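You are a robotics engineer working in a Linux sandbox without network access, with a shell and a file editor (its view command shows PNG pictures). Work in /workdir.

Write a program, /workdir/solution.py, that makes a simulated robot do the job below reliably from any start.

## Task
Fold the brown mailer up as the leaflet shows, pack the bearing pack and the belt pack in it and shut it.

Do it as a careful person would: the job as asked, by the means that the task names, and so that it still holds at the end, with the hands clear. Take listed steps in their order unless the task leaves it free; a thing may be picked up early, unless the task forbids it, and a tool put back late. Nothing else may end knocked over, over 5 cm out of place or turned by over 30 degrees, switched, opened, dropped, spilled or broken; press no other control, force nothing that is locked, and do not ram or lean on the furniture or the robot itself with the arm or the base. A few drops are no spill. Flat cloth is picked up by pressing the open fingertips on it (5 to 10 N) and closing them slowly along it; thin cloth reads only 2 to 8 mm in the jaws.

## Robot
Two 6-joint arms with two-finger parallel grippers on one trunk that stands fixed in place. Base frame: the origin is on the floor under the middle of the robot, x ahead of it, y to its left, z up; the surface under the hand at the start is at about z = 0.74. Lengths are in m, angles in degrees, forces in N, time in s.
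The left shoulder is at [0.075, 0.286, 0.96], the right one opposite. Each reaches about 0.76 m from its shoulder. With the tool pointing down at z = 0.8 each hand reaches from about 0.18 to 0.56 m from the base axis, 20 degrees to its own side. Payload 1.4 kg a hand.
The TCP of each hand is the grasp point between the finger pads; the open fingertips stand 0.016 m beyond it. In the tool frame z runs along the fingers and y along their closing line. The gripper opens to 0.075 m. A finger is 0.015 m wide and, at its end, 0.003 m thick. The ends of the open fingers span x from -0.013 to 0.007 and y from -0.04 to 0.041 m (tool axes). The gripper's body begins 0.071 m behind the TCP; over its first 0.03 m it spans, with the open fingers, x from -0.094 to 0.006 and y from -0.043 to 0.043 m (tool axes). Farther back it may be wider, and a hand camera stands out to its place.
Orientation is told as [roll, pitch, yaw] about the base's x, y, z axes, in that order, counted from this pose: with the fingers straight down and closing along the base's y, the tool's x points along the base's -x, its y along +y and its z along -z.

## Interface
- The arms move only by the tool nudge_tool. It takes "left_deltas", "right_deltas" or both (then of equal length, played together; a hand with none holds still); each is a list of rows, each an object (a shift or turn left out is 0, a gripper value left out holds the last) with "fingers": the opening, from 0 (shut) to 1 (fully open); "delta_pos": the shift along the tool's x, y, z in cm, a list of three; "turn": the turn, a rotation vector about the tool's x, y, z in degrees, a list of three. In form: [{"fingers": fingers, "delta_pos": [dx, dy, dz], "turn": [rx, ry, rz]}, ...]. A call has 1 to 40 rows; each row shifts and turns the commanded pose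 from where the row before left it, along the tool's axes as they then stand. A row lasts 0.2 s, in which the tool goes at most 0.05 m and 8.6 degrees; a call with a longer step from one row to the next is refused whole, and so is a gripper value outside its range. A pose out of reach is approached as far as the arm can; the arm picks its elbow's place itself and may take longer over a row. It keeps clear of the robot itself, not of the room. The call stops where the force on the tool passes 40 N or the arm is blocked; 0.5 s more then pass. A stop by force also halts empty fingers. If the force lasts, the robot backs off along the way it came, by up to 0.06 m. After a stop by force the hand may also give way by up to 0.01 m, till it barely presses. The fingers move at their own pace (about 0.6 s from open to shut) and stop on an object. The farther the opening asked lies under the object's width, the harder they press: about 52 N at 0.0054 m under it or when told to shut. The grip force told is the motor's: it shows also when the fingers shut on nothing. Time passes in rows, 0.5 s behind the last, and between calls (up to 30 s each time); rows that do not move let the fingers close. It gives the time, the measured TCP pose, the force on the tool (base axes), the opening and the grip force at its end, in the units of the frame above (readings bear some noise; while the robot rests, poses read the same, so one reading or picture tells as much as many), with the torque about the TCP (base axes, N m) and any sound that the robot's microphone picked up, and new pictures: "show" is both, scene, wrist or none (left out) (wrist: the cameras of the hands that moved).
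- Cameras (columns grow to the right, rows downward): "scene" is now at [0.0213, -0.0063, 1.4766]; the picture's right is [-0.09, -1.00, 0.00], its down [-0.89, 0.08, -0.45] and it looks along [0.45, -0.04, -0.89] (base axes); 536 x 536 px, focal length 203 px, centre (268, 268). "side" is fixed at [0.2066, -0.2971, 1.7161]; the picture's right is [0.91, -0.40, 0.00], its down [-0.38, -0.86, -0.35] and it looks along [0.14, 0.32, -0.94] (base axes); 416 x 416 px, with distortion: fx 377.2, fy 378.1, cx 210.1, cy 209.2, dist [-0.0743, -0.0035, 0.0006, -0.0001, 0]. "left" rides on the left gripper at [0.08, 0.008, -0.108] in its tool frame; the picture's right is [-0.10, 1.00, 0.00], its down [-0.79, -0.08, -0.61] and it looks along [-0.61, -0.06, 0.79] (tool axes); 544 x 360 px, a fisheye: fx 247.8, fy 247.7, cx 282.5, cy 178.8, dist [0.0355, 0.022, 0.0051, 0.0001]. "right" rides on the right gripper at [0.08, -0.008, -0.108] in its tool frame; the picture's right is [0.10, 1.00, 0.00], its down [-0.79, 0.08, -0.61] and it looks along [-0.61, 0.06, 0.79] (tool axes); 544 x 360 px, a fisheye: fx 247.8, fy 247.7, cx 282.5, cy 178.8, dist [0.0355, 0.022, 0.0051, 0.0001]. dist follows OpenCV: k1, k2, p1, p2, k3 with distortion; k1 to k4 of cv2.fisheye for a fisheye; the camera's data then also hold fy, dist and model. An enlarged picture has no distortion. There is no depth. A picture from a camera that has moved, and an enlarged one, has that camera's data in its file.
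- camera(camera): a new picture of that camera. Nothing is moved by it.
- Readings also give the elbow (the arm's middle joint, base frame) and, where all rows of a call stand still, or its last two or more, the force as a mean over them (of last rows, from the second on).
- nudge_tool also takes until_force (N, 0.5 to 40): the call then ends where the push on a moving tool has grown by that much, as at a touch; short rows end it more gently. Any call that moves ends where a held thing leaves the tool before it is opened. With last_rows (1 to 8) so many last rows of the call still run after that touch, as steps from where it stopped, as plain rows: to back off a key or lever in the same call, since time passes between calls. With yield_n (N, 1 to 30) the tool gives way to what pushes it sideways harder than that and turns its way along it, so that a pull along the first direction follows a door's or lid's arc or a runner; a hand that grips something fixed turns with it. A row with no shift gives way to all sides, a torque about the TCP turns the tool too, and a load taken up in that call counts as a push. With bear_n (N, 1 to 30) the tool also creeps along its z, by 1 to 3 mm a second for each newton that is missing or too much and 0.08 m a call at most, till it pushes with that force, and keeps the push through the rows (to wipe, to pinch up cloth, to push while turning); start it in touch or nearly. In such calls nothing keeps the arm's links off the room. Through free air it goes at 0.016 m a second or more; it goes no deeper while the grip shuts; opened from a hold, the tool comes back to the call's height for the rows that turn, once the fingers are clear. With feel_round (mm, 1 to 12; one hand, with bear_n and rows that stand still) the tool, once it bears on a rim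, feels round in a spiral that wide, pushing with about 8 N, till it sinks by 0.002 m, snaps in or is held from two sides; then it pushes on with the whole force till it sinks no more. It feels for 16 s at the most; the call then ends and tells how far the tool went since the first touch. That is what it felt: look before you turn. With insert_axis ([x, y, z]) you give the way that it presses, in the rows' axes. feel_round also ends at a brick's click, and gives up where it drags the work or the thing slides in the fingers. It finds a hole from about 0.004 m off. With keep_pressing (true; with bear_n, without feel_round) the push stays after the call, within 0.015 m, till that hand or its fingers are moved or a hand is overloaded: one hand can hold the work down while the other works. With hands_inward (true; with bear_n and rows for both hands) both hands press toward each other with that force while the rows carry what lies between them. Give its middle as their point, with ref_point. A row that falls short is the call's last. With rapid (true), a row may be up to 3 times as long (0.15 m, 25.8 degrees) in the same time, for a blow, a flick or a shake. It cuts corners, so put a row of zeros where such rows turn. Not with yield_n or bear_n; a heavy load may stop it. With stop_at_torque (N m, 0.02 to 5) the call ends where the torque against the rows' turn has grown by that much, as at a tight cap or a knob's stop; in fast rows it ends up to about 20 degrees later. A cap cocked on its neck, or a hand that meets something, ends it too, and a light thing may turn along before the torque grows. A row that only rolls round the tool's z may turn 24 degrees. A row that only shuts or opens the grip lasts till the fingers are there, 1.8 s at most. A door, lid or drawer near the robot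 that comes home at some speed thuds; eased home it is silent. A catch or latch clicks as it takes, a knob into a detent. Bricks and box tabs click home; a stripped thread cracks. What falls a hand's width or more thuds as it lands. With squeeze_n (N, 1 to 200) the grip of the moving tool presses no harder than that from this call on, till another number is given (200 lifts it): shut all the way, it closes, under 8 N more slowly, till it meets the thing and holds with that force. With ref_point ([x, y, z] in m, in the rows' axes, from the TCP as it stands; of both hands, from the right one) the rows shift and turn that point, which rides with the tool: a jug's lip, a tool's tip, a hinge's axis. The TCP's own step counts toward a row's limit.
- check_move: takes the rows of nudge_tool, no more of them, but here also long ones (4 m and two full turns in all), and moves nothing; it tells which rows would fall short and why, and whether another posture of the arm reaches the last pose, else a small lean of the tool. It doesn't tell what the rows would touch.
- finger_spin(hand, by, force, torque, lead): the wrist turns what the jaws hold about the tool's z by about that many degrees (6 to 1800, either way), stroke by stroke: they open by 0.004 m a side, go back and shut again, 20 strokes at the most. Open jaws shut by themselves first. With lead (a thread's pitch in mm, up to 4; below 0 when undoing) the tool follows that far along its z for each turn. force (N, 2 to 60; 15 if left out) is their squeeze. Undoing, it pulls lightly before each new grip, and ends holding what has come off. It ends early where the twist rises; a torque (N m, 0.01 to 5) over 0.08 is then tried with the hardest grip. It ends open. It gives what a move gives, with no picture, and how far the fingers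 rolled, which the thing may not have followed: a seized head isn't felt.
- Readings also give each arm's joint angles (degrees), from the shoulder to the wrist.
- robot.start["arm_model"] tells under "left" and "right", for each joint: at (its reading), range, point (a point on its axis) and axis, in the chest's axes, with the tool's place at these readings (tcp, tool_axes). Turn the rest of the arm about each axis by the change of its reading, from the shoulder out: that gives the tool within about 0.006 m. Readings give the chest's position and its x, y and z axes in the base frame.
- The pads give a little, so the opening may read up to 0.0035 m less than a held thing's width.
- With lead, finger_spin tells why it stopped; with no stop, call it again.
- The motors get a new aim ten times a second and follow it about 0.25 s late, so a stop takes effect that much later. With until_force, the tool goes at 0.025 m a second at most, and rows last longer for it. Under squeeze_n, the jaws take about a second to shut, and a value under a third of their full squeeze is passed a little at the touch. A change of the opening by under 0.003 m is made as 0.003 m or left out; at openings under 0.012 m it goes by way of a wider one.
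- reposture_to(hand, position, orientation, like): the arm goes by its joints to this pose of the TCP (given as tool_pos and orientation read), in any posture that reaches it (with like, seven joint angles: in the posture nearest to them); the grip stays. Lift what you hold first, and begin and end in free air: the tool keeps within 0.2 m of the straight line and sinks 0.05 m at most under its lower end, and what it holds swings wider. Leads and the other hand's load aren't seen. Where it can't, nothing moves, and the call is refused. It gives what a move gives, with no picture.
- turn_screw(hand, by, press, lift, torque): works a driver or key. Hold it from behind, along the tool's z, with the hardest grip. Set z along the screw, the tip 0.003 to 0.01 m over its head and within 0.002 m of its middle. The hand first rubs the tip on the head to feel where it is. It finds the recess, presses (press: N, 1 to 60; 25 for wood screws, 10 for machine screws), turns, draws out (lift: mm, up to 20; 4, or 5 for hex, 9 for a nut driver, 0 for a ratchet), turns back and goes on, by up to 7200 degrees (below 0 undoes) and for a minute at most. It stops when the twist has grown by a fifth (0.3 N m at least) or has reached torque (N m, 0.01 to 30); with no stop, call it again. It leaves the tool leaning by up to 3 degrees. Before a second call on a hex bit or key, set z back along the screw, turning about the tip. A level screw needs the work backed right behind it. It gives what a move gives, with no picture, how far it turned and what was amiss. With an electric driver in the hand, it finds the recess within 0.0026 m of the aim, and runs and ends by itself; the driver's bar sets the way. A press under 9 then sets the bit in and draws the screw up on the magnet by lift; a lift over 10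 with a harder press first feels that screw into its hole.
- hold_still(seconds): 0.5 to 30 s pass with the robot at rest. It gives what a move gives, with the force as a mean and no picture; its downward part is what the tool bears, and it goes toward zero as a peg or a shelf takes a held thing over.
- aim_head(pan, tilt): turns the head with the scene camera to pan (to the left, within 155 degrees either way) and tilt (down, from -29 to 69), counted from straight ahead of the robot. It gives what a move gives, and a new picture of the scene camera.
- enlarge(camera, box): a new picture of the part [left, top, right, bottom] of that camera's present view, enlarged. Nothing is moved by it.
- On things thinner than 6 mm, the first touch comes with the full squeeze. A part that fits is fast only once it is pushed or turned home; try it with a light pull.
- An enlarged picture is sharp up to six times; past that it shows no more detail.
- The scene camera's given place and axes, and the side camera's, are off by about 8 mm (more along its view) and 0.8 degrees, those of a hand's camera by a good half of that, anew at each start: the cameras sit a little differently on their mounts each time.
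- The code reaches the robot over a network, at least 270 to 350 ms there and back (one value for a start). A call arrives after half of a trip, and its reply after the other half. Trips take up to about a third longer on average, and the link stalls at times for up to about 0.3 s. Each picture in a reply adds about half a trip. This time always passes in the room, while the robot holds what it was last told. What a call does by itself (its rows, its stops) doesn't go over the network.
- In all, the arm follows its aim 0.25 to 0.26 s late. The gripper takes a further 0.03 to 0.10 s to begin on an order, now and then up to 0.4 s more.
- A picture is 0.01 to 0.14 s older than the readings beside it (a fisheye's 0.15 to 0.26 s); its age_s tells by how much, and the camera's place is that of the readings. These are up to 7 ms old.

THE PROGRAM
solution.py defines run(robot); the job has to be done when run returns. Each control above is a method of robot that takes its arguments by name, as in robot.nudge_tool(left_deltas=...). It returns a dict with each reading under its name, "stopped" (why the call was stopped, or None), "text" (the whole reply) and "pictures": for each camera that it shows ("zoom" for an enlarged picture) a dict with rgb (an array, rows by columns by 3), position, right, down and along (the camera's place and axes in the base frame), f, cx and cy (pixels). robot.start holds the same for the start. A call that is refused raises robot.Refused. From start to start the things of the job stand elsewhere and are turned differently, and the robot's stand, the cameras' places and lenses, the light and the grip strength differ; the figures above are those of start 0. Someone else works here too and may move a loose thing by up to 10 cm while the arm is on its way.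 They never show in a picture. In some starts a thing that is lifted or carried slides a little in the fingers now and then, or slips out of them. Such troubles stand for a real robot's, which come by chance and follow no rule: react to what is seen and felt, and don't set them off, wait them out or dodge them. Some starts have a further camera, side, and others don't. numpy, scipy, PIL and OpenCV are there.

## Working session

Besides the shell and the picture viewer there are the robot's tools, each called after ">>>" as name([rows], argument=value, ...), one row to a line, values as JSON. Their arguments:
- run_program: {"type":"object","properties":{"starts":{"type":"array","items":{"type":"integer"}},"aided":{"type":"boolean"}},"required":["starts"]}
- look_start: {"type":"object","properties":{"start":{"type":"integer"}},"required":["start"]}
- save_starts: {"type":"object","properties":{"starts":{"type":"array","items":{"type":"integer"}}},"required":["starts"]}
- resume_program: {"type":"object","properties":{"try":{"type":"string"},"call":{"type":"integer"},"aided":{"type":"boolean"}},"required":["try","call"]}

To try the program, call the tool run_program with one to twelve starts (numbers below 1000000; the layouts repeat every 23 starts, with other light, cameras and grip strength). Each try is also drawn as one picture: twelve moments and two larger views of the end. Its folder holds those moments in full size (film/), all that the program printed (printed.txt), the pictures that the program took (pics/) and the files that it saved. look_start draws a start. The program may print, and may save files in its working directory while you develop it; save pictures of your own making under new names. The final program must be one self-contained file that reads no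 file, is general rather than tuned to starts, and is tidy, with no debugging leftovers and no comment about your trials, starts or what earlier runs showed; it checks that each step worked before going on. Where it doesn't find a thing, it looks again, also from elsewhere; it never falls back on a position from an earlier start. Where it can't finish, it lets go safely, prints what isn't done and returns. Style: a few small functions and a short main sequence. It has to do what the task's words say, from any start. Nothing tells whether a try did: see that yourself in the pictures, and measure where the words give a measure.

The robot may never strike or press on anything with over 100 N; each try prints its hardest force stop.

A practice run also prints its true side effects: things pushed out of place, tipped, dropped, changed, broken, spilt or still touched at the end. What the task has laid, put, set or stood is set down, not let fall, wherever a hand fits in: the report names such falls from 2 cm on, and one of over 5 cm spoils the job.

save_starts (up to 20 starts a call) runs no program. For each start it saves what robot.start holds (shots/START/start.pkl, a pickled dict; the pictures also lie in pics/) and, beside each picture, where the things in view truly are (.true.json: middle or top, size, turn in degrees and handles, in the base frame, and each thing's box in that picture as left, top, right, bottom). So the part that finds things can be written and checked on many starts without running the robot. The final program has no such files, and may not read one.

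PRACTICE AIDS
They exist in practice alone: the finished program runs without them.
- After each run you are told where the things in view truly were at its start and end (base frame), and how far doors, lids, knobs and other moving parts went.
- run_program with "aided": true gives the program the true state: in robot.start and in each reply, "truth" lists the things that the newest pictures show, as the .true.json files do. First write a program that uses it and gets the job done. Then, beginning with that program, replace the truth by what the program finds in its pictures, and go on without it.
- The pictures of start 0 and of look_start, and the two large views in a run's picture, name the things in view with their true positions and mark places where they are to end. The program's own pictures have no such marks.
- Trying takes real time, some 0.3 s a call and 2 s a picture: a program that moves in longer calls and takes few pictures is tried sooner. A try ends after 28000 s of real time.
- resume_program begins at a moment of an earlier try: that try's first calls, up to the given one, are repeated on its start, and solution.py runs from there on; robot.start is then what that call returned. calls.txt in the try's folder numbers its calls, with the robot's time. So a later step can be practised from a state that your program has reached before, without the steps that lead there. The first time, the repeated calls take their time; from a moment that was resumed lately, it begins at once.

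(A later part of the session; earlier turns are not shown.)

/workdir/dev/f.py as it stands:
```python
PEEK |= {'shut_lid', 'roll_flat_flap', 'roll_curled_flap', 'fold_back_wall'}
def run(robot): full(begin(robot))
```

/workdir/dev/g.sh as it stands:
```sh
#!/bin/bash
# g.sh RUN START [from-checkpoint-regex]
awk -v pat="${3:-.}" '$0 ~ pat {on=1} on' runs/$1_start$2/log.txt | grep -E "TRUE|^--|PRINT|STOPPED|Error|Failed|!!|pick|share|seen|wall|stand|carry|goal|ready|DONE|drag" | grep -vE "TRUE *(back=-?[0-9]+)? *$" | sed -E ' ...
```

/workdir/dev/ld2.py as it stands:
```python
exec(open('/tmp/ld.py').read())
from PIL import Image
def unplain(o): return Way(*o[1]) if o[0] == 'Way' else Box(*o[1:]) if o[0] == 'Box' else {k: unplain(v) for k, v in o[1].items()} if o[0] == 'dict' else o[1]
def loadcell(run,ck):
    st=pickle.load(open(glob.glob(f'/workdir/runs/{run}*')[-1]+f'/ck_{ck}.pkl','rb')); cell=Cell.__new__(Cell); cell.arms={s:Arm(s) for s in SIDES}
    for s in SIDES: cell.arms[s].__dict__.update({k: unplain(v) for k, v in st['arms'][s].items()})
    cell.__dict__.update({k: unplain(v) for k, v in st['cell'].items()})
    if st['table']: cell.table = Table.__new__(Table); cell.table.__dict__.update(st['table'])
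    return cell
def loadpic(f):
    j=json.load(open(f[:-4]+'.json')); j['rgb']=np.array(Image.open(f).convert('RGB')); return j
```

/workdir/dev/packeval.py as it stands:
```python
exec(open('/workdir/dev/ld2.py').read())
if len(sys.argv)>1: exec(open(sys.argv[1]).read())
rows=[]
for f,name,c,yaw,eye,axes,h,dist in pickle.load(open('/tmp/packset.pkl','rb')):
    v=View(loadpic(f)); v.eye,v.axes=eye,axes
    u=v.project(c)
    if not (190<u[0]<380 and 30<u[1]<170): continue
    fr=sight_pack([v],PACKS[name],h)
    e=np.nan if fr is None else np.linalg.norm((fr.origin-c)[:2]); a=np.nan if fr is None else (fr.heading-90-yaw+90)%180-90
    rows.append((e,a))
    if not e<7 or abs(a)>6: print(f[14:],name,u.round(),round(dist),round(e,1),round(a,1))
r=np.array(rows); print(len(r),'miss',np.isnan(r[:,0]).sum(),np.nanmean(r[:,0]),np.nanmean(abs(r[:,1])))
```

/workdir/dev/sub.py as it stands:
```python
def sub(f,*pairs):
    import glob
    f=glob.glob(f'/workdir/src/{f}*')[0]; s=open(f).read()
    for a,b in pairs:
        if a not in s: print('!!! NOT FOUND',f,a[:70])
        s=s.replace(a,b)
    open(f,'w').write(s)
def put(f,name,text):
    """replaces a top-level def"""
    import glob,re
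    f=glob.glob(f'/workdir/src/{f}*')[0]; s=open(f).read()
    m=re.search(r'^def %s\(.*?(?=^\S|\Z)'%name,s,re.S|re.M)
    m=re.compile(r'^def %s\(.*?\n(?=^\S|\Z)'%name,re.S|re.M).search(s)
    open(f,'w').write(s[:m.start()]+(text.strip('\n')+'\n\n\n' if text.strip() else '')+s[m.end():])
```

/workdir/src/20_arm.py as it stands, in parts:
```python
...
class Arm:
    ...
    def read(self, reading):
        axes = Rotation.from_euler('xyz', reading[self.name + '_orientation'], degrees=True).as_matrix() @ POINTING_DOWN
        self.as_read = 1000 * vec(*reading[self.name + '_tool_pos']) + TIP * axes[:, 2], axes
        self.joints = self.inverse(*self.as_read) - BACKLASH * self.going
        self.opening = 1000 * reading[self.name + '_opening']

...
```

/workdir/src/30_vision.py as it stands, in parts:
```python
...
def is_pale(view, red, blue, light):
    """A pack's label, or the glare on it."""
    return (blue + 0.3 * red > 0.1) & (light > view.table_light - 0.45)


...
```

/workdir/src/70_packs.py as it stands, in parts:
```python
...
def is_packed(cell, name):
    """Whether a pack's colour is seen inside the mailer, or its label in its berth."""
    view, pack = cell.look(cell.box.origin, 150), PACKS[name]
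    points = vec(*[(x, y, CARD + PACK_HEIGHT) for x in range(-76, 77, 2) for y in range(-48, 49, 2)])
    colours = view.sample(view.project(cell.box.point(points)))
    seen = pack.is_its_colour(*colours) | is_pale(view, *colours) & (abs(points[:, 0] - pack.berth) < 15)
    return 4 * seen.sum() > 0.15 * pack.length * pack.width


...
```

```bash
cd /workdir; python3 - <<'E'
exec(open('/workdir/dev/sub.py').read())
sub('70',("""    \"\"\"Whether a pack's colour is seen inside the mailer, or its label in its berth.\"\"\"""","""    \"\"\"Whether a pack's colour is seen inside the mailer, or its label where it was laid.\"\"\""""),
("""    seen = pack.is_its_colour(*colours) | is_pale(view, *colours) & (abs(points[:, 0] - pack.berth) < 15)
""","""    was_laid = name in cell.packs and np.linalg.norm(cell.packs[name].origin - cell.box.origin) < 60
    seen = pack.is_its_colour(*colours) | is_pale(view, *colours) & (abs(points[:, 0] - pack.berth) < 15) & was_laid
"""))
E
timeout 500 python3 dev/plan.py 11 22 6 3; python3 dev/mk.py dev/f.py; cp -r src src_096
```

```text
11 e283 a-45 end-382:  DRAW P(belt,R,0) P(bear,R,33)d 2R:13 cal5 cal4 2R:13d 3R:12 4L:16 5L:14 6R:7c 7R:14c 8L:14 9R:15c 10R:8 11L:20 12L:7 13R:20 P(belt,R,33) 14R:20 P(bear,R,33) 15L:10 16R:13 17R:13 (8s)
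22 e333 a-45 end-382:  P(belt,R,0) DRAW P(bear,R,33)dddd 2R:8 cal5 cal5 2R:8d 3R:12 4L:18d 5L:20 6R:7 7R:10c 8L:14c 9R:13 10R:12 11L:20c 12L:11 13R:20 P(belt,R,33) 14R:20 P(bear,R,33)c 15L:10c 16R:6 17R:6 (16s)
6 e274 a-0 end-479:  DRAW P(belt,R,0) P(bear,L,0)d 2R:6 cal5 cal5 2R:6 3R:10 4L:17 5L:8c 6R:10 7R:15 8L:14 9R:12 10R:9 11L:19 12L:9 13R:20 P(belt,R,33) 14L:20 P(bear,L,33)c 15R:13 16R:16 17L:17 (7s)
3 e233 a0 end-479:  P(belt,R,33) P(bear,L,0)d 2R:8 cal5 cal5 2R:8 3R:9 4L:16 5L:13c 6L:10 7R:15 8L:15 9R:12 10R:9 11L:18 12L:9 13R:20 P(belt,R,33) 14L:20 P(bear,L,33)c 15R:13 16R:16 17L:17 (8s)
```

>>> run_program(starts=[80,82,83,91,98,95,104,74], aided=true)

```text
start 80: the program ran to its end; ended at 1145 s after 405 calls; force stops 0; side effects: none; picture: runs/096_start80/film.png
truly, at the start (base frame, m): brown mailer middle [0.289, -0.323, 0.741], turned -138.0 degrees; bearing pack middle [0.403, -0.116, 0.748], turned 61.0 degrees; brown mailer inside top [0.292, -0.326, 0.743], turned -138.0 degrees; belt pack middle [0.131, -0.56, 0.748], turned 106.0 degrees; brown mailer right inner wall middle [0.154, -0.445, 0.741], turned to 0.0 degrees (shut 90.0, open 0.0); brown mailer left front ear middle [0.316, -0.192, 0.741], turned to -0.0 degrees (shut 90.0, open 0.0); brown mailer right wall top middle [0.178, -0.424, 0.741], turned to 0.0 degrees (shut 90.0, open 0.0); brown mailer right back ear middle [0.262, -0.455, 0.741], turned to 0.0 degrees (shut 90.0, open 0.0); brown mailer right outer wall middle [0.202, -0.402, 0.741], turned to -0.0 degrees (shut 90.0, open 0.0); brown mailer right lid wing middle [0.324, -0.509, 0.741], turned to 0.0 degrees (shut 90.0, open 0.0); brown mailer left inner wall middle [0.424, -0.202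, 0.741], turned to 0.0 degrees (shut 90.0, open 0.0); brown mailer left wall top middle [0.401, -0.223, 0.741], turned to 0.0 degrees (shut 90.0, open 0.0); brown mailer front wall middle [0.235, -0.263, 0.741], turned to 0.0 degrees (shut 90.0, open 0.0); brown mailer left outer wall middle [0.376, -0.245, 0.741], turned to -0.0 degrees (shut 90.0, open 0.0); brown mailer right front ear middle [0.155, -0.336, 0.741], turned to -0.0 degrees (shut 90.0, open 0.0); brown mailer back wall middle [0.344, -0.384, 0.741], turned to -0.0 degrees (shut 90.0, open 0.0)
truly, at the end (base frame, m): brown mailer middle [0.399, -0.132, 0.741], turned -90.0 degrees; bearing pack middle [0.397, -0.108, 0.751], turned -2.0 degrees; brown mailer inside top [0.403, -0.132, 0.743], turned -90.0 degrees; belt pack middle [0.398, -0.164, 0.751], turned -180.0 degrees; brown mailer right front ear middle [0.369, -0.217, 0.769], turned to 89.5 degrees (shut 90.0, open 0.0); brown mailer right wall top middle [0.399, -0.217, 0.8], turned to 81.7 degrees (shut 90.0, open 0.0); brown mailer right outer wall middle [0.399, -0.22, 0.771], turned to 89.6 degrees (shut 90.0, open 0.0); brown mailer right inner wall middle [0.399, -0.213, 0.772], turned to 97.5 degrees (shut 90.0, open 0.0); brown mailer right lid wing middle [0.4, -0.204, 0.777], turned to 103.2 degrees (shut 90.0, open 0.0); brown mailer left wall top middle [0.399, -0.046, 0.8], turned to 81.9 degrees (shut 90.0, open 0.0); brown mailer left front ear middle [0.369, -0.047, 0.769], turned to 89.5 degrees (shut 90.0, open 0.0); brown mailer right back ear middle [0.428, -0.217, 0.769], turned to 89.5 degrees (shut 90.0, open 0.0); brown mailer left outer wall middle [0.399, -0.043, 0.771], turned to 89.6 degrees (shut 90.0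, open 0.0); brown mailer front wall middle [0.346, -0.132, 0.77], turned to 89.2 degrees (shut 90.0, open 0.0); brown mailer left inner wall middle [0.399, -0.05, 0.772], turned to 97.3 degrees (shut 90.0, open 0.0); brown mailer tuck flap middle [0.349, -0.132, 0.769], turned to 88.2 degrees (shut 90.0, open 0.0)
truly, parts that move: brown mailer right inner wall turns from 90 (shut) to 0 (open) degrees: 0 at the start, 0 to 108.4 on the way, 97.5 at the end; brown mailer left front ear turns from 90 (shut) to 0 (open) degrees: -0 at the start, -25.4 to 166.3 on the way, 89.5 at the end; brown mailer right wall top turns from 90 (shut) to 0 (open) degrees: 0 at the start, 0 to 98.2 on the way, 81.7 at the end; brown mailer right back ear turns from 90 (shut) to 0 (open) degrees: 0 at the start, -37.7 to 162.6 on the way, 89.5 at the end; brown mailer right outer wall turns from 90 (shut) to 0 (open) degrees: -0 at the start, -0 to 89.9 on the way, 89.6 at the end; brown mailer right lid wing turns from 90 (shut) to 0 (open) degrees: 0 at the start, -0.2 to 172 on the way, 103.2 at the end; brown mailer left inner wall turns from 90 (shut) to 0 (open) degrees: 0 at the start, 0 to 107 on the way, 97.3 at the end; brown mailer left wall top turns from 90 (shut) to 0 (open) degrees: 0 at the start, -0.7 to 98.3 on the way, 81.9 at the end

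start 82: the program ran to its end; ended at 254 s after 114 calls; force stops 0; side effects: none; picture: runs/096_start82/film.png
truly, at the start (base frame, m): brown mailer middle [0.376, -0.375, 0.741], turned -149.0 degrees; bearing pack middle [0.556, -0.075, 0.748], turned -106.0 degrees; brown mailer inside top [0.378, -0.379, 0.743], turned -149.0 degrees; belt pack middle [0.14, -0.555, 0.748], turned -167.0 degrees; brown mailer right inner wall middle [0.22, -0.468, 0.741], turned to 0.0 degrees (shut 90.0, open 0.0); brown mailer right wall top middle [0.247, -0.452, 0.741], turned to 0.0 degrees (shut 90.0, open 0.0); brown mailer right back ear middle [0.325, -0.499, 0.741], turned to 0.0 degrees (shut 90.0, open 0.0); brown mailer right lid wing middle [0.375, -0.564, 0.741], turned to 0.0 degrees (shut 90.0, open 0.0); brown mailer right outer wall middle [0.275, -0.435, 0.741], turned to -0.0 degrees (shut 90.0, open 0.0); brown mailer right front ear middle [0.242, -0.362, 0.741], turned to -0.0 degrees (shut 90.0, open 0.0); brown mailer back wall middle [0.418, -0.445, 0.741], turned to -0.0 degrees (shut 90.0, open 0.0); brown mailer lid middle [0.459, -0.514, 0.741], turned to -0.0 degrees (shut 90.0, open 0.0); brown mailer tuck flap middle [0.498, -0.579, 0.741], turned to -0.0 degrees (shut 90.0, open 0.0); brown mailer front wall middle [0.334, -0.305, 0.741], turned to 0.0 degrees (shut 90.0, open 0.0); brown mailer left lid wing middle [0.543, -0.464, 0.741], turned to 0.0 degrees (shut 90.0, open 0.0)
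truly, at the end (base frame, m): brown mailer middle [0.36, -0.153, 0.742], turned -135.0 degrees; bearing pack middle [0.386, -0.759, 0.748], turned 125.0 degrees; brown mailer inside top [0.363, -0.156, 0.743], turned -135.0 degrees; belt pack middle [0.284, -0.731, 0.748], turned -132.0 degrees; brown mailer right inner wall middle [0.233, -0.282, 0.742], turned to 0.0 degrees (shut 90.0, open 0.0); brown mailer right wall top middle [0.255, -0.259, 0.742], turned to 0.0 degrees (shut 90.0, open 0.0); brown mailer right outer wall middle [0.278, -0.236, 0.742], turned to 0.0 degrees (shut 90.0, open 0.0); brown mailer right back ear middle [0.342, -0.286, 0.742], turned to 0.2 degrees (shut 90.0, open 0.0); brown mailer right front ear middle [0.228, -0.173, 0.742], turned to 0.0 degrees (shut 90.0, open 0.0); brown mailer right lid wing middle [0.407, -0.336, 0.742], turned to 0.3 degrees (shut 90.0, open 0.0); brown mailer left front ear middle [0.379, -0.02, 0.742], turned to 0.1 degrees (shut 90.0, open 0.0); brown mailer back wall middle [0.419, -0.21, 0.742], turned to -0.0 degrees (shut 90.0, open 0.0); brown mailer lid middle [0.475, -0.266, 0.741], turned to 0.0 degrees (shut 90.0, open 0.0); brown mailer front wall middle [0.303, -0.096, 0.742], turned to 0.0 degrees (shut 90.0, open 0.0)
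truly, parts that move: brown mailer right inner wall turns from 90 (shut) to 0 (open) degrees: 0 at the start, 0 to 0 on the way, 0 at the end; brown mailer right wall top turns from 90 (shut) to 0 (open) degrees: 0 at the start, 0 to 0 on the way, 0 at the end; brown mailer right back ear turns from 90 (shut) to 0 (open) degrees: 0 at the start, 0 to 0.2 on the way, 0.2 at the end; brown mailer right lid wing turns from 90 (shut) to 0 (open) degrees: 0 at the start, 0 to 0.3 on the way, 0.3 at the end; brown mailer right outer wall turns from 90 (shut) to 0 (open) degrees: -0 at the start, -0 to 0.1 on the way, 0 at the end; brown mailer right front ear turns from 90 (shut) to 0 (open) degrees: -0 at the start, -0 to -0 on the way, 0 at the end; brown mailer back wall turns from 90 (shut) to 0 (open) degrees: -0 at the start, -0 to -0 on the way, -0 at the end; brown mailer lid turns from 90 (shut) to 0 (open) degrees: -0 at the start, -0 to 0.1 on the way, 0 at the end

start 83: the program ran to its end; ended at 211 s after 95 calls; force stops 0; side effects: none; picture: runs/096_start83/film.png
truly, at the start (base frame, m): brown mailer middle [0.401, -0.29, 0.741], turned 178.0 degrees; bearing pack middle [0.498, -0.088, 0.748], turned 67.0 degrees; brown mailer inside top [0.4, -0.294, 0.743], turned 178.0 degrees; belt pack middle [0.211, -0.596, 0.748], turned 73.0 degrees; brown mailer right inner wall middle [0.219, -0.284, 0.741], turned to 0.0 degrees (shut 90.0, open 0.0); brown mailer right wall top middle [0.251, -0.285, 0.741], turned to 0.0 degrees (shut 90.0, open 0.0); brown mailer right outer wall middle [0.283, -0.286, 0.741], turned to -0.0 degrees (shut 90.0, open 0.0); brown mailer right back ear middle [0.29, -0.367, 0.741], turned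 to 0.0 degrees (shut 90.0, open 0.0); brown mailer right front ear middle [0.295, -0.207, 0.741], turned to -0.0 degrees (shut 90.0, open 0.0); brown mailer right lid wing middle [0.298, -0.449, 0.741], turned to 0.0 degrees (shut 90.0, open 0.0); brown mailer back wall middle [0.398, -0.371, 0.741], turned to -0.0 degrees (shut 90.0, open 0.0); brown mailer front wall middle [0.403, -0.209, 0.741], turned to 0.0 degrees (shut 90.0, open 0.0); brown mailer lid middle [0.396, -0.451, 0.741], turned to -0.0 degrees (shut 90.0, open 0.0); brown mailer tuck flap middle [0.393, -0.527, 0.741], turned to -0.0 degrees (shut 90.0, open 0.0); brown mailer left back ear middle [0.506, -0.373, 0.741], turned to 0.0 degrees (shut 90.0, open 0.0); brown mailer left outer wall middle [0.518, -0.293, 0.741], turned to -0.0 degrees (shut 90.0, open 0.0)
truly, at the end (base frame, m): brown mailer middle [0.345, -0.131, 0.742], turned -147.0 degrees; bearing pack middle [0.375, -0.677, 0.748], turned -15.0 degrees; brown mailer inside top [0.347, -0.135, 0.743], turned -147.0 degrees; belt pack middle [0.211, -0.596, 0.748], turned 73.0 degrees; brown mailer right inner wall middle [0.193, -0.23, 0.742], turned to 0.0 degrees (shut 90.0, open 0.0); brown mailer right back ear middle [0.298, -0.257, 0.742], turned to 0.1 degrees (shut 90.0, open 0.0); brown mailer right wall top middle [0.219, -0.213, 0.742], turned to 0.0 degrees (shut 90.0, open 0.0); brown mailer right outer wall middle [0.246, -0.195, 0.742], turned to 0.1 degrees (shut 90.0, open 0.0); brown mailer right lid wing middle [0.351, -0.32, 0.742], turned to 0.5 degrees (shut 90.0, open 0.0); brown mailer right front ear middle [0.211, -0.123, 0.742], turned to 0.2 degrees (shut 90.0, open 0.0); brown mailer back wall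 middle [0.389, -0.2, 0.741], turned to 0.0 degrees (shut 90.0, open 0.0); brown mailer lid middle [0.433, -0.267, 0.742], turned to 0.0 degrees (shut 90.0, open 0.0); brown mailer tuck flap middle [0.475, -0.33, 0.742], turned to 0.1 degrees (shut 90.0, open 0.0); brown mailer front wall middle [0.301, -0.063, 0.742], turned to 0.0 degrees (shut 90.0, open 0.0); brown mailer left lid wing middle [0.515, -0.213, 0.742], turned to 0.2 degrees (shut 90.0, open 0.0); brown mailer left back ear middle [0.479, -0.139, 0.742], turned to 0.4 degrees (shut 90.0, open 0.0)
truly, parts that move: brown mailer right inner wall turns from 90 (shut) to 0 (open) degrees: 0 at the start, 0 to 0 on the way, 0 at the end; brown mailer right wall top turns from 90 (shut) to 0 (open) degrees: 0 at the start, 0 to 0 on the way, 0 at the end; brown mailer right outer wall turns from 90 (shut) to 0 (open) degrees: -0 at the start, -0 to 0.1 on the way, 0.1 at the end; brown mailer right back ear turns from 90 (shut) to 0 (open) degrees: 0 at the start, 0 to 0.1 on the way, 0.1 at the end; brown mailer right front ear turns from 90 (shut) to 0 (open) degrees: -0 at the start, -0 to 0.2 on the way, 0.2 at the end; brown mailer right lid wing turns from 90 (shut) to 0 (open) degrees: 0 at the start, 0 to 0.5 on the way, 0.5 at the end; brown mailer back wall turns from 90 (shut) to 0 (open) degrees: -0 at the start, -0 to 0.1 on the way, 0 at the end; brown mailer front wall turns from 90 (shut) to 0 (open) degrees: 0 at the start, 0 to 0 on the way, 0 at the end

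start 91: the program ran to its end; ended at 389 s after 157 calls; force stops 0; side effects: none; picture: runs/096_start91/film.png
truly, at the start (base frame, m): brown mailer middle [0.454, -0.398, 0.741], turned 84.0 degrees; bearing pack middle [0.601, -0.064, 0.748], turned -46.0 degrees; brown mailer inside top [0.45, -0.398, 0.743], turned 84.0 degrees; belt pack middle [0.171, -0.508, 0.748], turned 102.0 degrees; brown mailer left lid wing middle [0.284, -0.48, 0.741], turned to 0.0 degrees (shut 90.0, open 0.0); brown mailer left back ear middle [0.364, -0.498, 0.741], turned to 0.0 degrees (shut 90.0, open 0.0); brown mailer tuck flap middle [0.218, -0.375, 0.741], turned to -0.0 degrees (shut 90.0, open 0.0); brown mailer left inner wall middle [0.436, -0.579, 0.741], turned to 0.0 degrees (shut 90.0, open 0.0); brown mailer left wall top middle [0.439, -0.548, 0.741], turned to 0.0 degrees (shut 90.0, open 0.0); brown mailer lid middle [0.294, -0.382, 0.741], turned to -0.0 degrees (shut 90.0, open 0.0); brown mailer left outer wall middle [0.443, -0.515, 0.741], turned to -0.0 degrees (shut 90.0, open 0.0); brown mailer back wall middle [0.373, -0.39, 0.741], turned to -0.0 degrees (shut 90.0, open 0.0); brown mailer left front ear middle [0.523, -0.514, 0.741], turned to -0.0 degrees (shut 90.0, open 0.0); brown mailer right lid wing middle [0.303, -0.285, 0.741], turned to 0.0 degrees (shut 90.0, open 0.0); leaflet middle [0.588, -0.674, 0.873], turned -139.0 degrees; brown mailer right back ear middle [0.386, -0.283, 0.741], turned to 0.0 degrees (shut 90.0, open 0.0)
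truly, at the end (base frame, m): brown mailer middle [0.364, -0.113, 0.742], turned -148.0 degrees; bearing pack middle [0.219, -0.67, 0.748], turned -137.0 degrees; brown mailer inside top [0.366, -0.116, 0.743], turned -148.0 degrees; belt pack middle [0.171, -0.508, 0.748], turned 102.0 degrees; brown mailer right inner wall middle [0.21, -0.209, 0.742], turned to 0.0 degrees (shut 90.0, open 0.0); brown mailer right lid wing middle [0.366, -0.302, 0.742], turned to 0.3 degrees (shut 90.0, open 0.0); brown mailer right back ear middle [0.315, -0.238, 0.742], turned to 0.3 degrees (shut 90.0, open 0.0); brown mailer right wall top middle [0.237, -0.192, 0.742], turned to 0.0 degrees (shut 90.0, open 0.0); brown mailer right outer wall middle [0.264, -0.175, 0.742], turned to 0.0 degrees (shut 90.0, open 0.0); brown mailer left front ear middle [0.413, 0.012, 0.742], turned to 0.3 degrees (shut 90.0, open 0.0); brown mailer front wall middle [0.321, -0.044, 0.742], turned to 0.1 degrees (shut 90.0, open 0.0); brown mailer right front ear middle [0.23, -0.102, 0.742], turned to 0.4 degrees (shut 90.0, open 0.0); brown mailer lid middle [0.449, -0.25, 0.742], turned to 0.0 degrees (shut 90.0, open 0.0); brown mailer tuck flap middle [0.489, -0.315, 0.742], turned to 0.4 degrees (shut 90.0, open 0.0); brown mailer back wall middle [0.407, -0.182, 0.741], turned to 0.0 degrees (shut 90.0, open 0.0)
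truly, parts that move: brown mailer left lid wing turns from 90 (shut) to 0 (open) degrees: 0 at the start, 0 to 0.3 on the way, 0.3 at the end; brown mailer left back ear turns from 90 (shut) to 0 (open) degrees: 0 at the start, 0 to 0.3 on the way, 0.3 at the end; brown mailer tuck flap turns from 90 (shut) to 0 (open) degrees: -0 at the start, -0 to 0.4 on the way, 0.4 at the end; brown mailer left inner wall turns from 90 (shut) to 0 (open) degrees: 0 at the start, 0 to 0.3 on the way, 0.1 at the end; brown mailer left wall top turns from 90 (shut) to 0 (open) degrees: 0 at the start, -0.2 to 0.5 on the way, -0.1 at the end; brown mailer lid turns from 90 (shut) to 0 (open) degrees: -0 at the start, -0 to 0.1 on the way, 0 at the end; brown mailer left outer wall turns from 90 (shut) to 0 (open) degrees: -0 at the start, -0.1 to 0.1 on the way, 0 at the end; brown mailer back wall turns from 90 (shut) to 0 (open) degrees: -0 at the start, -0 to -0 on the way, 0 at the end

start 98: the program ran to its end; ended at 1122 s after 415 calls; force stops 0; side effects: none; picture: runs/096_start98/film.png
truly, at the start (base frame, m): brown mailer middle [0.454, -0.144, 0.741], turned -96.0 degrees; bearing pack middle [0.413, 0.298, 0.748], turned -4.0 degrees; brown mailer inside top [0.458, -0.144, 0.743], turned -96.0 degrees; belt pack middle [0.5, -0.41, 0.748], turned 45.0 degrees; brown mailer right front ear middle [0.362, -0.242, 0.741], turned to -0.0 degrees (shut 90.0, open 0.0); brown mailer left front ear middle [0.386, -0.027, 0.741], turned to -0.0 degrees (shut 90.0, open 0.0); brown mailer right wall top middle [0.437, -0.293, 0.741], turned to 0.0 degrees (shut 90.0, open 0.0); brown mailer right outer wall middle [0.441, -0.26, 0.741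], turned to -0.0 degrees (shut 90.0, open 0.0); brown mailer front wall middle [0.373, -0.135, 0.741], turned to 0.0 degrees (shut 90.0, open 0.0); brown mailer right inner wall middle [0.434, -0.324, 0.741], turned to 0.0 degrees (shut 90.0, open 0.0); brown mailer left inner wall middle [0.474, 0.037, 0.741], turned to 0.0 degrees (shut 90.0, open 0.0); brown mailer left wall top middle [0.471, 0.005, 0.741], turned to 0.0 degrees (shut 90.0, open 0.0); brown mailer left outer wall middle [0.467, -0.027, 0.741], turned to -0.0 degrees (shut 90.0, open 0.0); brown mailer right back ear middle [0.522, -0.26, 0.741], turned to 0.0 degrees (shut 90.0, open 0.0); brown mailer back wall middle [0.535, -0.153, 0.741], turned to -0.0 degrees (shut 90.0, open 0.0); brown mailer left back ear middle [0.546, -0.045, 0.741], turned to 0.0 degrees (shut 90.0, open 0.0)
truly, at the end (base frame, m): brown mailer middle [0.413, -0.039, 0.741], turned -88.0 degrees; bearing pack middle [0.412, -0.013, 0.751], turned 3.0 degrees; brown mailer inside top [0.417, -0.038, 0.743], turned -88.0 degrees; belt pack middle [0.413, -0.069, 0.751], turned 3.0 degrees; silicone sock middle [0.373, 0.448, 0.75], turned -90.0 degrees; brown mailer right front ear middle [0.386, -0.125, 0.769], turned to 89.5 degrees (shut 90.0, open 0.0); brown mailer right wall top middle [0.416, -0.124, 0.8], turned to 81.0 degrees (shut 90.0, open 0.0); brown mailer right outer wall middle [0.416, -0.127, 0.771], turned to 89.6 degrees (shut 90.0, open 0.0); brown mailer right inner wall middle [0.416, -0.12, 0.772], turned to 98.2 degrees (shut 90.0, open 0.0); brown mailer right lid wing middle [0.416, -0.111, 0.777], turned to 103.3 degrees (shut 90.0, open 0.0); brown mailer right back ear middle [0.445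, -0.123, 0.769], turned to 89.5 degrees (shut 90.0, open 0.0); brown mailer front wall middle [0.36, -0.041, 0.77], turned to 89.1 degrees (shut 90.0, open 0.0); brown mailer tuck flap middle [0.363, -0.04, 0.769], turned to 88.3 degrees (shut 90.0, open 0.0); brown mailer left wall top middle [0.41, 0.047, 0.8], turned to 82.5 degrees (shut 90.0, open 0.0); brown mailer left front ear middle [0.38, 0.045, 0.769], turned to 89.5 degrees (shut 90.0, open 0.0); brown mailer lid middle [0.413, -0.039, 0.797], turned to 91.3 degrees (shut 90.0, open 0.0)
truly, parts that move: brown mailer right front ear turns from 90 (shut) to 0 (open) degrees: -0 at the start, -27.8 to 165.8 on the way, 89.5 at the end; brown mailer left front ear turns from 90 (shut) to 0 (open) degrees: -0 at the start, -27.8 to 165.1 on the way, 89.5 at the end; brown mailer right wall top turns from 90 (shut) to 0 (open) degrees: 0 at the start, -0.1 to 98.2 on the way, 81 at the end; brown mailer right outer wall turns from 90 (shut) to 0 (open) degrees: -0 at the start, -0.1 to 90.4 on the way, 89.6 at the end; brown mailer front wall turns from 90 (shut) to 0 (open) degrees: 0 at the start, 0 to 147.6 on the way, 89.1 at the end; brown mailer right inner wall turns from 90 (shut) to 0 (open) degrees: 0 at the start, 0 to 111 on the way, 98.2 at the end; brown mailer left inner wall turns from 90 (shut) to 0 (open) degrees: 0 at the start, 0 to 108.4 on the way, 96.7 at the end; brown mailer left wall top turns from 90 (shut) to 0 (open) degrees: 0 at the start, -0.7 to 98.3 on the way, 82.5 at the end

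start 95: the program ran to its end; ended at 1037 s after 386 calls; force stops 0; side effects: none; picture: runs/096_start95/film.png
truly, at the start (base frame, m): brown mailer middle [0.398, -0.08, 0.741], turned -125.0 degrees; bearing pack middle [0.467, 0.288, 0.748], turned -95.0 degrees; brown mailer inside top [0.401, -0.082, 0.743], turned -125.0 degrees; belt pack middle [0.37, -0.303, 0.748], turned -171.0 degrees; brown mailer left front ear middle [0.395, 0.054, 0.741], turned to -0.0 degrees (shut 90.0, open 0.0); brown mailer right wall top middle [0.311, -0.202, 0.741], turned to 0.0 degrees (shut 90.0, open 0.0); brown mailer right outer wall middle [0.33, -0.176, 0.741], turned to -0.0 degrees (shut 90.0, open 0.0); brown mailer right inner wall middle [0.293, -0.228, 0.741], turned to 0.0 degrees (shut 90.0, open 0.0); brown mailer right back ear middle [0.401, -0.214, 0.741], turned to 0.0 degrees (shut 90.0, open 0.0); brown mailer front wall middle [0.332, -0.033, 0.741], turned to 0.0 degrees (shut 90.0, open 0.0); brown mailer right front ear middle [0.27, -0.121, 0.741], turned to -0.0 degrees (shut 90.0, open 0.0); brown mailer left outer wall middle [0.466, 0.016, 0.741], turned to -0.0 degrees (shut 90.0, open 0.0); brown mailer left wall top middle [0.485, 0.042, 0.741], turned to 0.0 degrees (shut 90.0, open 0.0); brown mailer right lid wing middle [0.473, -0.254, 0.741], turned to 0.0 degrees (shut 90.0, open 0.0); brown mailer left inner wall middle [0.503, 0.068, 0.741], turned to 0.0 degrees (shut 90.0, open 0.0); brown mailer back wall middle [0.464, -0.127, 0.741], turned to -0.0 degrees (shut 90.0, open 0.0)
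truly, at the end (base frame, m): brown mailer middle [0.414, 0.045, 0.741], turned -94.0 degrees; bearing pack middle [0.424, 0.074, 0.751], turned 173.0 degrees; brown mailer inside top [0.418, 0.045, 0.743], turned -94.0 degrees; belt pack middle [0.406, 0.019, 0.751], turned 174.0 degrees; silicone sock middle [0.373, 0.448, 0.75], turned -90.0 degrees; brown mailer left front ear middle [0.39, 0.132, 0.769], turned to 89.4 degrees (shut 90.0, open 0.0); brown mailer left wall top middle [0.42, 0.13, 0.8], turned to 84.2 degrees (shut 90.0, open 0.0); brown mailer left outer wall middle [0.42, 0.133, 0.771], turned to 89.5 degrees (shut 90.0, open 0.0); brown mailer left inner wall middle [0.42, 0.126, 0.772], turned to 95.0 degrees (shut 90.0, open 0.0); brown mailer left lid wing middle [0.42, 0.117, 0.777], turned to 103.3 degrees (shut 90.0, open 0.0); brown mailer left back ear middle [0.449, 0.128, 0.769], turned to 89.5 degrees (shut 90.0, open 0.0); brown mailer front wall middle [0.362, 0.049, 0.77], turned to 89.1 degrees (shut 90.0, open 0.0); brown mailer tuck flap middle [0.365, 0.048, 0.769], turned to 88.3 degrees (shut 90.0, open 0.0); brown mailer lid middle [0.415, 0.045, 0.797], turned to 91.3 degrees (shut 90.0, open 0.0); brown mailer right wall top middle [0.409, -0.04, 0.8], turned to 81.0 degrees (shut 90.0, open 0.0); brown mailer right front ear middle [0.379, -0.038, 0.769], turned to 89.5 degrees (shut 90.0, open 0.0)
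truly, parts that move: brown mailer left front ear turns from 90 (shut) to 0 (open) degrees: -0 at the start, -30.2 to 166.4 on the way, 89.4 at the end; brown mailer right wall top turns from 90 (shut) to 0 (open) degrees: 0 at the start, 0 to 99.2 on the way, 81 at the end; brown mailer right outer wall turns from 90 (shut) to 0 (open) degrees: -0 at the start, -0.1 to 90.4 on the way, 89.6 at the end; brown mailer right inner wall turns from 90 (shut) to 0 (open) degrees: 0 at the start, 0 to 111.2 on the way, 98.2 at the end; brown mailer right back ear turns from 90 (shut) to 0 (open) degrees: 0 at the start, -40.3 to 172 on the way, 89.5 at the end; brown mailer front wall turns from 90 (shut) to 0 (open) degrees: 0 at the start, 0 to 148.5 on the way, 89.1 at the end; brown mailer right front ear turns from 90 (shut) to 0 (open) degrees: -0 at the start, -30.2 to 165.4 on the way, 89.5 at the end; brown mailer left outer wall turns from 90 (shut) to 0 (open) degrees: -0 at the start, -0 to 89.7 on the way, 89.5 at the end

start 104: the program ran to its end; ended at 1025 s after 377 calls; force stops 0; side effects: none; picture: runs/096_start104/film.png
truly, at the start (base frame, m): brown mailer middle [0.36, -0.11, 0.741], turned -104.0 degrees; bearing pack middle [0.553, 0.173, 0.748], turned 16.0 degrees; brown mailer inside top [0.364, -0.111, 0.743], turned -104.0 degrees; belt pack middle [0.419, -0.425, 0.748], turned 131.0 degrees; silicone sock middle [0.323, 0.448, 0.75], turned -90.0 degrees; brown mailer right inner wall middle [0.315, -0.286, 0.741], turned to 0.0 degrees (shut 90.0, open 0.0); brown mailer right wall top middle [0.323, -0.255, 0.741], turned to 0.0 degrees (shut 90.0, open 0.0); brown mailer right outer wall middle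 [0.331, -0.224, 0.741], turned to -0.0 degrees (shut 90.0, open 0.0); brown mailer right front ear middle [0.256, -0.194, 0.741], turned to -0.0 degrees (shut 90.0, open 0.0); brown mailer right back ear middle [0.411, -0.234, 0.741], turned to 0.0 degrees (shut 90.0, open 0.0); scrap tray middle [0.563, 0.318, 0.751], turned -90.0 degrees; brown mailer front wall middle [0.281, -0.09, 0.741], turned to 0.0 degrees (shut 90.0, open 0.0); brown mailer right lid wing middle [0.493, -0.245, 0.741], turned to 0.0 degrees (shut 90.0, open 0.0); brown mailer back wall middle [0.439, -0.13, 0.741], turned to -0.0 degrees (shut 90.0, open 0.0); brown mailer lid middle [0.516, -0.15, 0.741], turned to -0.0 degrees (shut 90.0, open 0.0); brown mailer left front ear middle [0.309, 0.015, 0.741], turned to -0.0 degrees (shut 90.0, open 0.0)
truly, at the end (base frame, m): brown mailer middle [0.408, -0.06, 0.741], turned -87.0 degrees; bearing pack middle [0.408, -0.032, 0.751], turned 3.0 degrees; brown mailer inside top [0.412, -0.06, 0.743], turned -87.0 degrees; silicone sock middle [0.323, 0.448, 0.75], turned -90.0 degrees; brown mailer right front ear middle [0.383, -0.147, 0.769], turned to 89.5 degrees (shut 90.0, open 0.0); brown mailer right wall top middle [0.413, -0.145, 0.8], turned to 82.4 degrees (shut 90.0, open 0.0); brown mailer right outer wall middle [0.413, -0.148, 0.771], turned to 89.6 degrees (shut 90.0, open 0.0); brown mailer right inner wall middle [0.412, -0.141, 0.772], turned to 96.9 degrees (shut 90.0, open 0.0); brown mailer right lid wing middle [0.413, -0.132, 0.777], turned to 103.3 degrees (shut 90.0, open 0.0); brown mailer right back ear middle [0.441, -0.143, 0.769], turned to 89.5 degrees (shut 90.0, open 0.0); brown mailer front wall middle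 [0.355, -0.063, 0.77], turned to 89.2 degrees (shut 90.0, open 0.0); brown mailer tuck flap middle [0.358, -0.063, 0.769], turned to 88.2 degrees (shut 90.0, open 0.0); brown mailer lid middle [0.408, -0.06, 0.797], turned to 91.4 degrees (shut 90.0, open 0.0); brown mailer left wall top middle [0.403, 0.025, 0.8], turned to 81.6 degrees (shut 90.0, open 0.0); brown mailer left front ear middle [0.374, 0.023, 0.769], turned to 89.5 degrees (shut 90.0, open 0.0); brown mailer left outer wall middle [0.403, 0.028, 0.771], turned to 89.6 degrees (shut 90.0, open 0.0)
truly, parts that move: brown mailer right inner wall turns from 90 (shut) to 0 (open) degrees: 0 at the start, 0 to 105.8 on the way, 96.9 at the end; brown mailer right wall top turns from 90 (shut) to 0 (open) degrees: 0 at the start, -0.7 to 98.3 on the way, 82.4 at the end; brown mailer right outer wall turns from 90 (shut) to 0 (open) degrees: -0 at the start, -0 to 90.4 on the way, 89.6 at the end; brown mailer right front ear turns from 90 (shut) to 0 (open) degrees: -0 at the start, -29.3 to 165.3 on the way, 89.5 at the end; brown mailer right back ear turns from 90 (shut) to 0 (open) degrees: 0 at the start, -38.9 to 170.5 on the way, 89.5 at the end; brown mailer front wall turns from 90 (shut) to 0 (open) degrees: 0 at the start, 0 to 148.4 on the way, 89.2 at the end; brown mailer right lid wing turns from 90 (shut) to 0 (open) degrees: 0 at the start, -0.8 to 172 on the way, 103.3 at the end; brown mailer back wall turns from 90 (shut) to 0 (open) degrees: -0 at the start, -0 to 152.4 on the way, 91.2 at the end

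start 74: the program ran to its end; ended at 1023 s after 366 calls; force stops 0; side effects: none; picture: runs/096_start74/film.png
truly, at the start (base frame, m): brown mailer middle [0.385, -0.031, 0.741], turned -153.0 degrees; bearing pack middle [0.26, 0.203, 0.748], turned 159.0 degrees; brown mailer inside top [0.386, -0.034, 0.743], turned -153.0 degrees; belt pack middle [0.399, -0.426, 0.748], turned 91.0 degrees; brown mailer right lid wing middle [0.371, -0.219, 0.741], turned to 0.0 degrees (shut 90.0, open 0.0); brown mailer right back ear middle [0.325, -0.151, 0.741], turned to 0.0 degrees (shut 90.0, open 0.0); brown mailer right front ear middle [0.252, -0.008, 0.741], turned to -0.0 degrees (shut 90.0, open 0.0); brown mailer front wall middle [0.348, 0.042, 0.741], turned to 0.0 degrees (shut 90.0, open 0.0); brown mailer lid middle [0.458, -0.175, 0.741], turned to -0.0 degrees (shut 90.0, open 0.0); brown mailer tuck flap middle [0.492, -0.242, 0.741], turned to -0.0 degrees (shut 90.0, open 0.0); brown mailer back wall middle [0.422, -0.103, 0.741], turned to -0.0 degrees (shut 90.0, open 0.0); brown mailer right outer wall middle [0.28, -0.084, 0.741], turned to -0.0 degrees (shut 90.0, open 0.0); brown mailer right wall top middle [0.251, -0.099, 0.741], turned to 0.0 degrees (shut 90.0, open 0.0); brown mailer right inner wall middle [0.223, -0.113, 0.741], turned to 0.0 degrees (shut 90.0, open 0.0); brown mailer left front ear middle [0.445, 0.09, 0.741], turned to -0.0 degrees (shut 90.0, open 0.0); brown mailer left lid wing middle [0.546, -0.13, 0.741], turned to 0.0 degrees (shut 90.0, open 0.0)
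truly, at the end (base frame, m): brown mailer middle [0.396, 0.001, 0.741], turned -90.0 degrees; bearing pack middle [0.401, 0.028, 0.751], turned -179.0 degrees; brown mailer inside top [0.4, 0.001, 0.743], turned -90.0 degrees; belt pack middle [0.399, -0.029, 0.751], turned -179.0 degrees; silicone sock middle [0.273, 0.448, 0.75], turned -90.0 degrees; brown mailer right wall top middle [0.397, -0.084, 0.8], turned to 84.1 degrees (shut 90.0, open 0.0); brown mailer left wall top middle [0.395, 0.087, 0.8], turned to 84.6 degrees (shut 90.0, open 0.0); brown mailer right front ear middle [0.367, -0.084, 0.769], turned to 89.4 degrees (shut 90.0, open 0.0); brown mailer left front ear middle [0.366, 0.086, 0.769], turned to 89.4 degrees (shut 90.0, open 0.0); brown mailer right outer wall middle [0.397, -0.087, 0.771], turned to 89.5 degrees (shut 90.0, open 0.0); brown mailer left outer wall middle [0.395, 0.09, 0.771], turned to 89.5 degrees (shut 90.0, open 0.0); brown mailer right inner wall middle [0.397, -0.08, 0.772], turned to 95.2 degrees (shut 90.0, open 0.0); brown mailer left inner wall middle [0.396, 0.083, 0.772], turned to 94.7 degrees (shut 90.0, open 0.0); brown mailer right lid wing middle [0.398, -0.071, 0.777], turned to 103.3 degrees (shut 90.0, open 0.0); brown mailer left lid wing middle [0.397, 0.073, 0.777], turned to 103.3 degrees (shut 90.0, open 0.0); brown mailer right back ear middle [0.426, -0.084, 0.769], turned to 89.5 degrees (shut 90.0, open 0.0)
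truly, parts that move: brown mailer right lid wing turns from 90 (shut) to 0 (open) degrees: 0 at the start, -0.1 to 172 on the way, 103.3 at the end; brown mailer right back ear turns from 90 (shut) to 0 (open) degrees: 0 at the start, -37.3 to 170.3 on the way, 89.5 at the end; brown mailer right front ear turns from 90 (shut) to 0 (open) degrees: -0 at the start, -24.7 to 166.2 on the way, 89.4 at the end; brown mailer front wall turns from 90 (shut) to 0 (open) degrees: 0 at the start, 0 to 146.5 on the way, 89.2 at the end; brown mailer lid turns from 90 (shut) to 0 (open) degrees: -0 at the start, -17.2 to 91.4 on the way, 91.4 at the end; brown mailer tuck flap turns from 90 (shut) to 0 (open) degrees: -0 at the start, -2.6 to 107.6 on the way, 88.1 at the end; brown mailer back wall turns from 90 (shut) to 0 (open) degrees: -0 at the start, -0 to 151.9 on the way, 91.2 at the end; brown mailer right outer wall turns from 90 (shut) to 0 (open) degrees: -0 at the start, -0 to 90.1 on the way, 89.5 at the end
```

```bash
cd /workdir; for s in 82 83 91; do echo == $s; W=170 dev/g.sh 096 $s | grep -v "^ goal" | tail -22; done; grep -h PRINT runs/096_start{80,98,95,104,74}/log.txt | cut -c1-150
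```

```text
== 82
 !! 91 stopped in row 10 (left hand): the arm was blocked (hand on something outside); the commanded pose is now the measured one []
PRINT crease the lid: a move was cut short: stopped in row 10 (left hand): the arm was blocked (hand on something outside); the commanded pose is now the measured one
 [95] TRUE [0.36, -0.152, 0.742] -44.0 tilt 0 back=0
 seen [ 362. -154.1 742.9] -44.2 lid=-0
-- crease the lid crease_lid 1 7
 !! 97 stopped in row 10 (left hand): the arm was blocked (hand on something outside); the commanded pose is now the measured one []
PRINT crease the lid: a move was cut short: stopped in row 10 (left hand): the arm was blocked (hand on something outside); the commanded pose is now the measured one
 [101] TRUE [0.361, -0.153, 0.742] -45.0 tilt 0 back=-0
 seen [ 362.5 -155. 742.9] -44.3 lid=-0
-- crease the lid crease_lid 1 6
 !! 103 stopped in row 10 (left hand): the arm was blocked (hand on something outside); the commanded pose is now the measured one []
PRINT crease the lid: a move was cut short: stopped in row 10 (left hand): the arm was blocked (hand on something outside); the commanded pose is now the measured one
 [107] TRUE [0.36, -0.152, 0.742] -45.0 tilt 0 back=0
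 seen [ 362. -154.1 742.9] -44.3 lid=-0
-- crease the lid crease_lid 1 7
 !! 109 stopped in row 10 (left hand): the arm was blocked (hand on something outside); the commanded pose is now the measured one []
PRINT crease the lid: a move was cut short: stopped in row 10 (left hand): the arm was blocked (hand on something outside); the commanded pose is now the measured one
 [113] TRUE [0.36, -0.153, 0.742] -45.0 tilt 0 back=-0
 seen [ 362.2 -154.5 742.9] -44.5 lid=-0
STOPPED Traceback (most recent call last):
 raise Failed('it did not work in four attempts')
<run_path>.Failed: it did not work in four attempts
== 83
-- crease the lid crease_lid 1 7
 !! 72 stopped in row 10 (left hand): the arm was blocked (hand on something outside); the commanded pose is now the measured one []
PRINT crease the lid: a move was cut short: stopped in row 10 (left hand): the arm was blocked (hand on something outside); the commanded pose is now the measured one
 [76] TRUE [0.347, -0.132, 0.742] -57.0 tilt 0 back=-0
 seen [ 357.9 -134.4 743.3] -56.3 lid=-1
-- crease the lid crease_lid 1 7
 !! 78 stopped in row 10 (left hand): the arm was blocked (hand on something outside); the commanded pose is now the measured one []
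PRINT crease the lid: a move was cut short: stopped in row 10 (left hand): the arm was blocked (hand on something outside); the commanded pose is now the measured one
 seen [ 357.7 -134.3 743.3] -56.4 lid=-1
-- crease the lid crease_lid 1 7
 !! 84 stopped in row 10 (left hand): the arm was blocked (hand on something outside); the commanded pose is now the measured one []
PRINT crease the lid: a move was cut short: stopped in row 10 (left hand): the arm was blocked (hand on something outside); the commanded pose is now the measured one
 [88] TRUE [0.345, -0.131, 0.741] -57.0 tilt 0 back=-0
 seen [ 356.1 -133.3 743.3] -56.5 lid=-1
-- crease the lid crease_lid 1 8
 !! 90 stopped in row 10 (left hand): the arm was blocked (hand on something outside); the commanded pose is now the measured one []
PRINT crease the lid: a move was cut short: stopped in row 10 (left hand): the arm was blocked (hand on something outside); the commanded pose is now the measured one
 [94] TRUE [0.345, -0.131, 0.742] -57.0 tilt 0 back=0
 seen [ 355.9 -133.2 743.3] -56.6 lid=-1
STOPPED Traceback (most recent call last):
 raise Failed('it did not work in four attempts')
<run_path>.Failed: it did not work in four attempts
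== 91
 !! 134 stopped in row 10 (left hand): the arm was blocked (hand on something outside); the commanded pose is now the measured one []
PRINT crease the lid: a move was cut short: stopped in row 10 (left hand): the arm was blocked (hand on something outside); the commanded pose is now the measured one
 [138] TRUE [0.366, -0.116, 0.742] -58.0 tilt 0 back=0
 seen [ 368.4 -120.6 742.6] 301.3 lid=-1
-- crease the lid crease_lid 1 7
 !! 140 stopped in row 10 (left hand): the arm was blocked (hand on something outside); the commanded pose is now the measured one []
PRINT crease the lid: a move was cut short: stopped in row 10 (left hand): the arm was blocked (hand on something outside); the commanded pose is now the measured one
 [144] TRUE [0.366, -0.115, 0.742] -58.0 tilt 0 back=0
 seen [ 367.7 -119.4 742.6] 301.2 lid=-1
-- crease the lid crease_lid 1 7
 !! 146 stopped in row 10 (left hand): the arm was blocked (hand on something outside); the commanded pose is now the measured one []
PRINT crease the lid: a move was cut short: stopped in row 10 (left hand): the arm was blocked (hand on something outside); the commanded pose is now the measured one
 [150] TRUE [0.365, -0.114, 0.742] -58.0 tilt 0 back=0
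 seen [ 366.7 -118.3 742.6] 301.1 lid=-0
-- crease the lid crease_lid 1 8
 !! 152 stopped in row 10 (left hand): the arm was blocked (hand on something outside); the commanded pose is now the measured one []
PRINT crease the lid: a move was cut short: stopped in row 10 (left hand): the arm was blocked (hand on something outside); the commanded pose is now the measured one
 [156] TRUE [0.364, -0.113, 0.742] -58.0 tilt 0 back=0
 seen [ 366.1 -117.2 742.6] 301.0 lid=-0
STOPPED Traceback (most recent call last):
 raise Failed('it did not work in four attempts')
<run_path>.Failed: it did not work in four attempts
PRINT lift the front wall: the result is not as it should be
```

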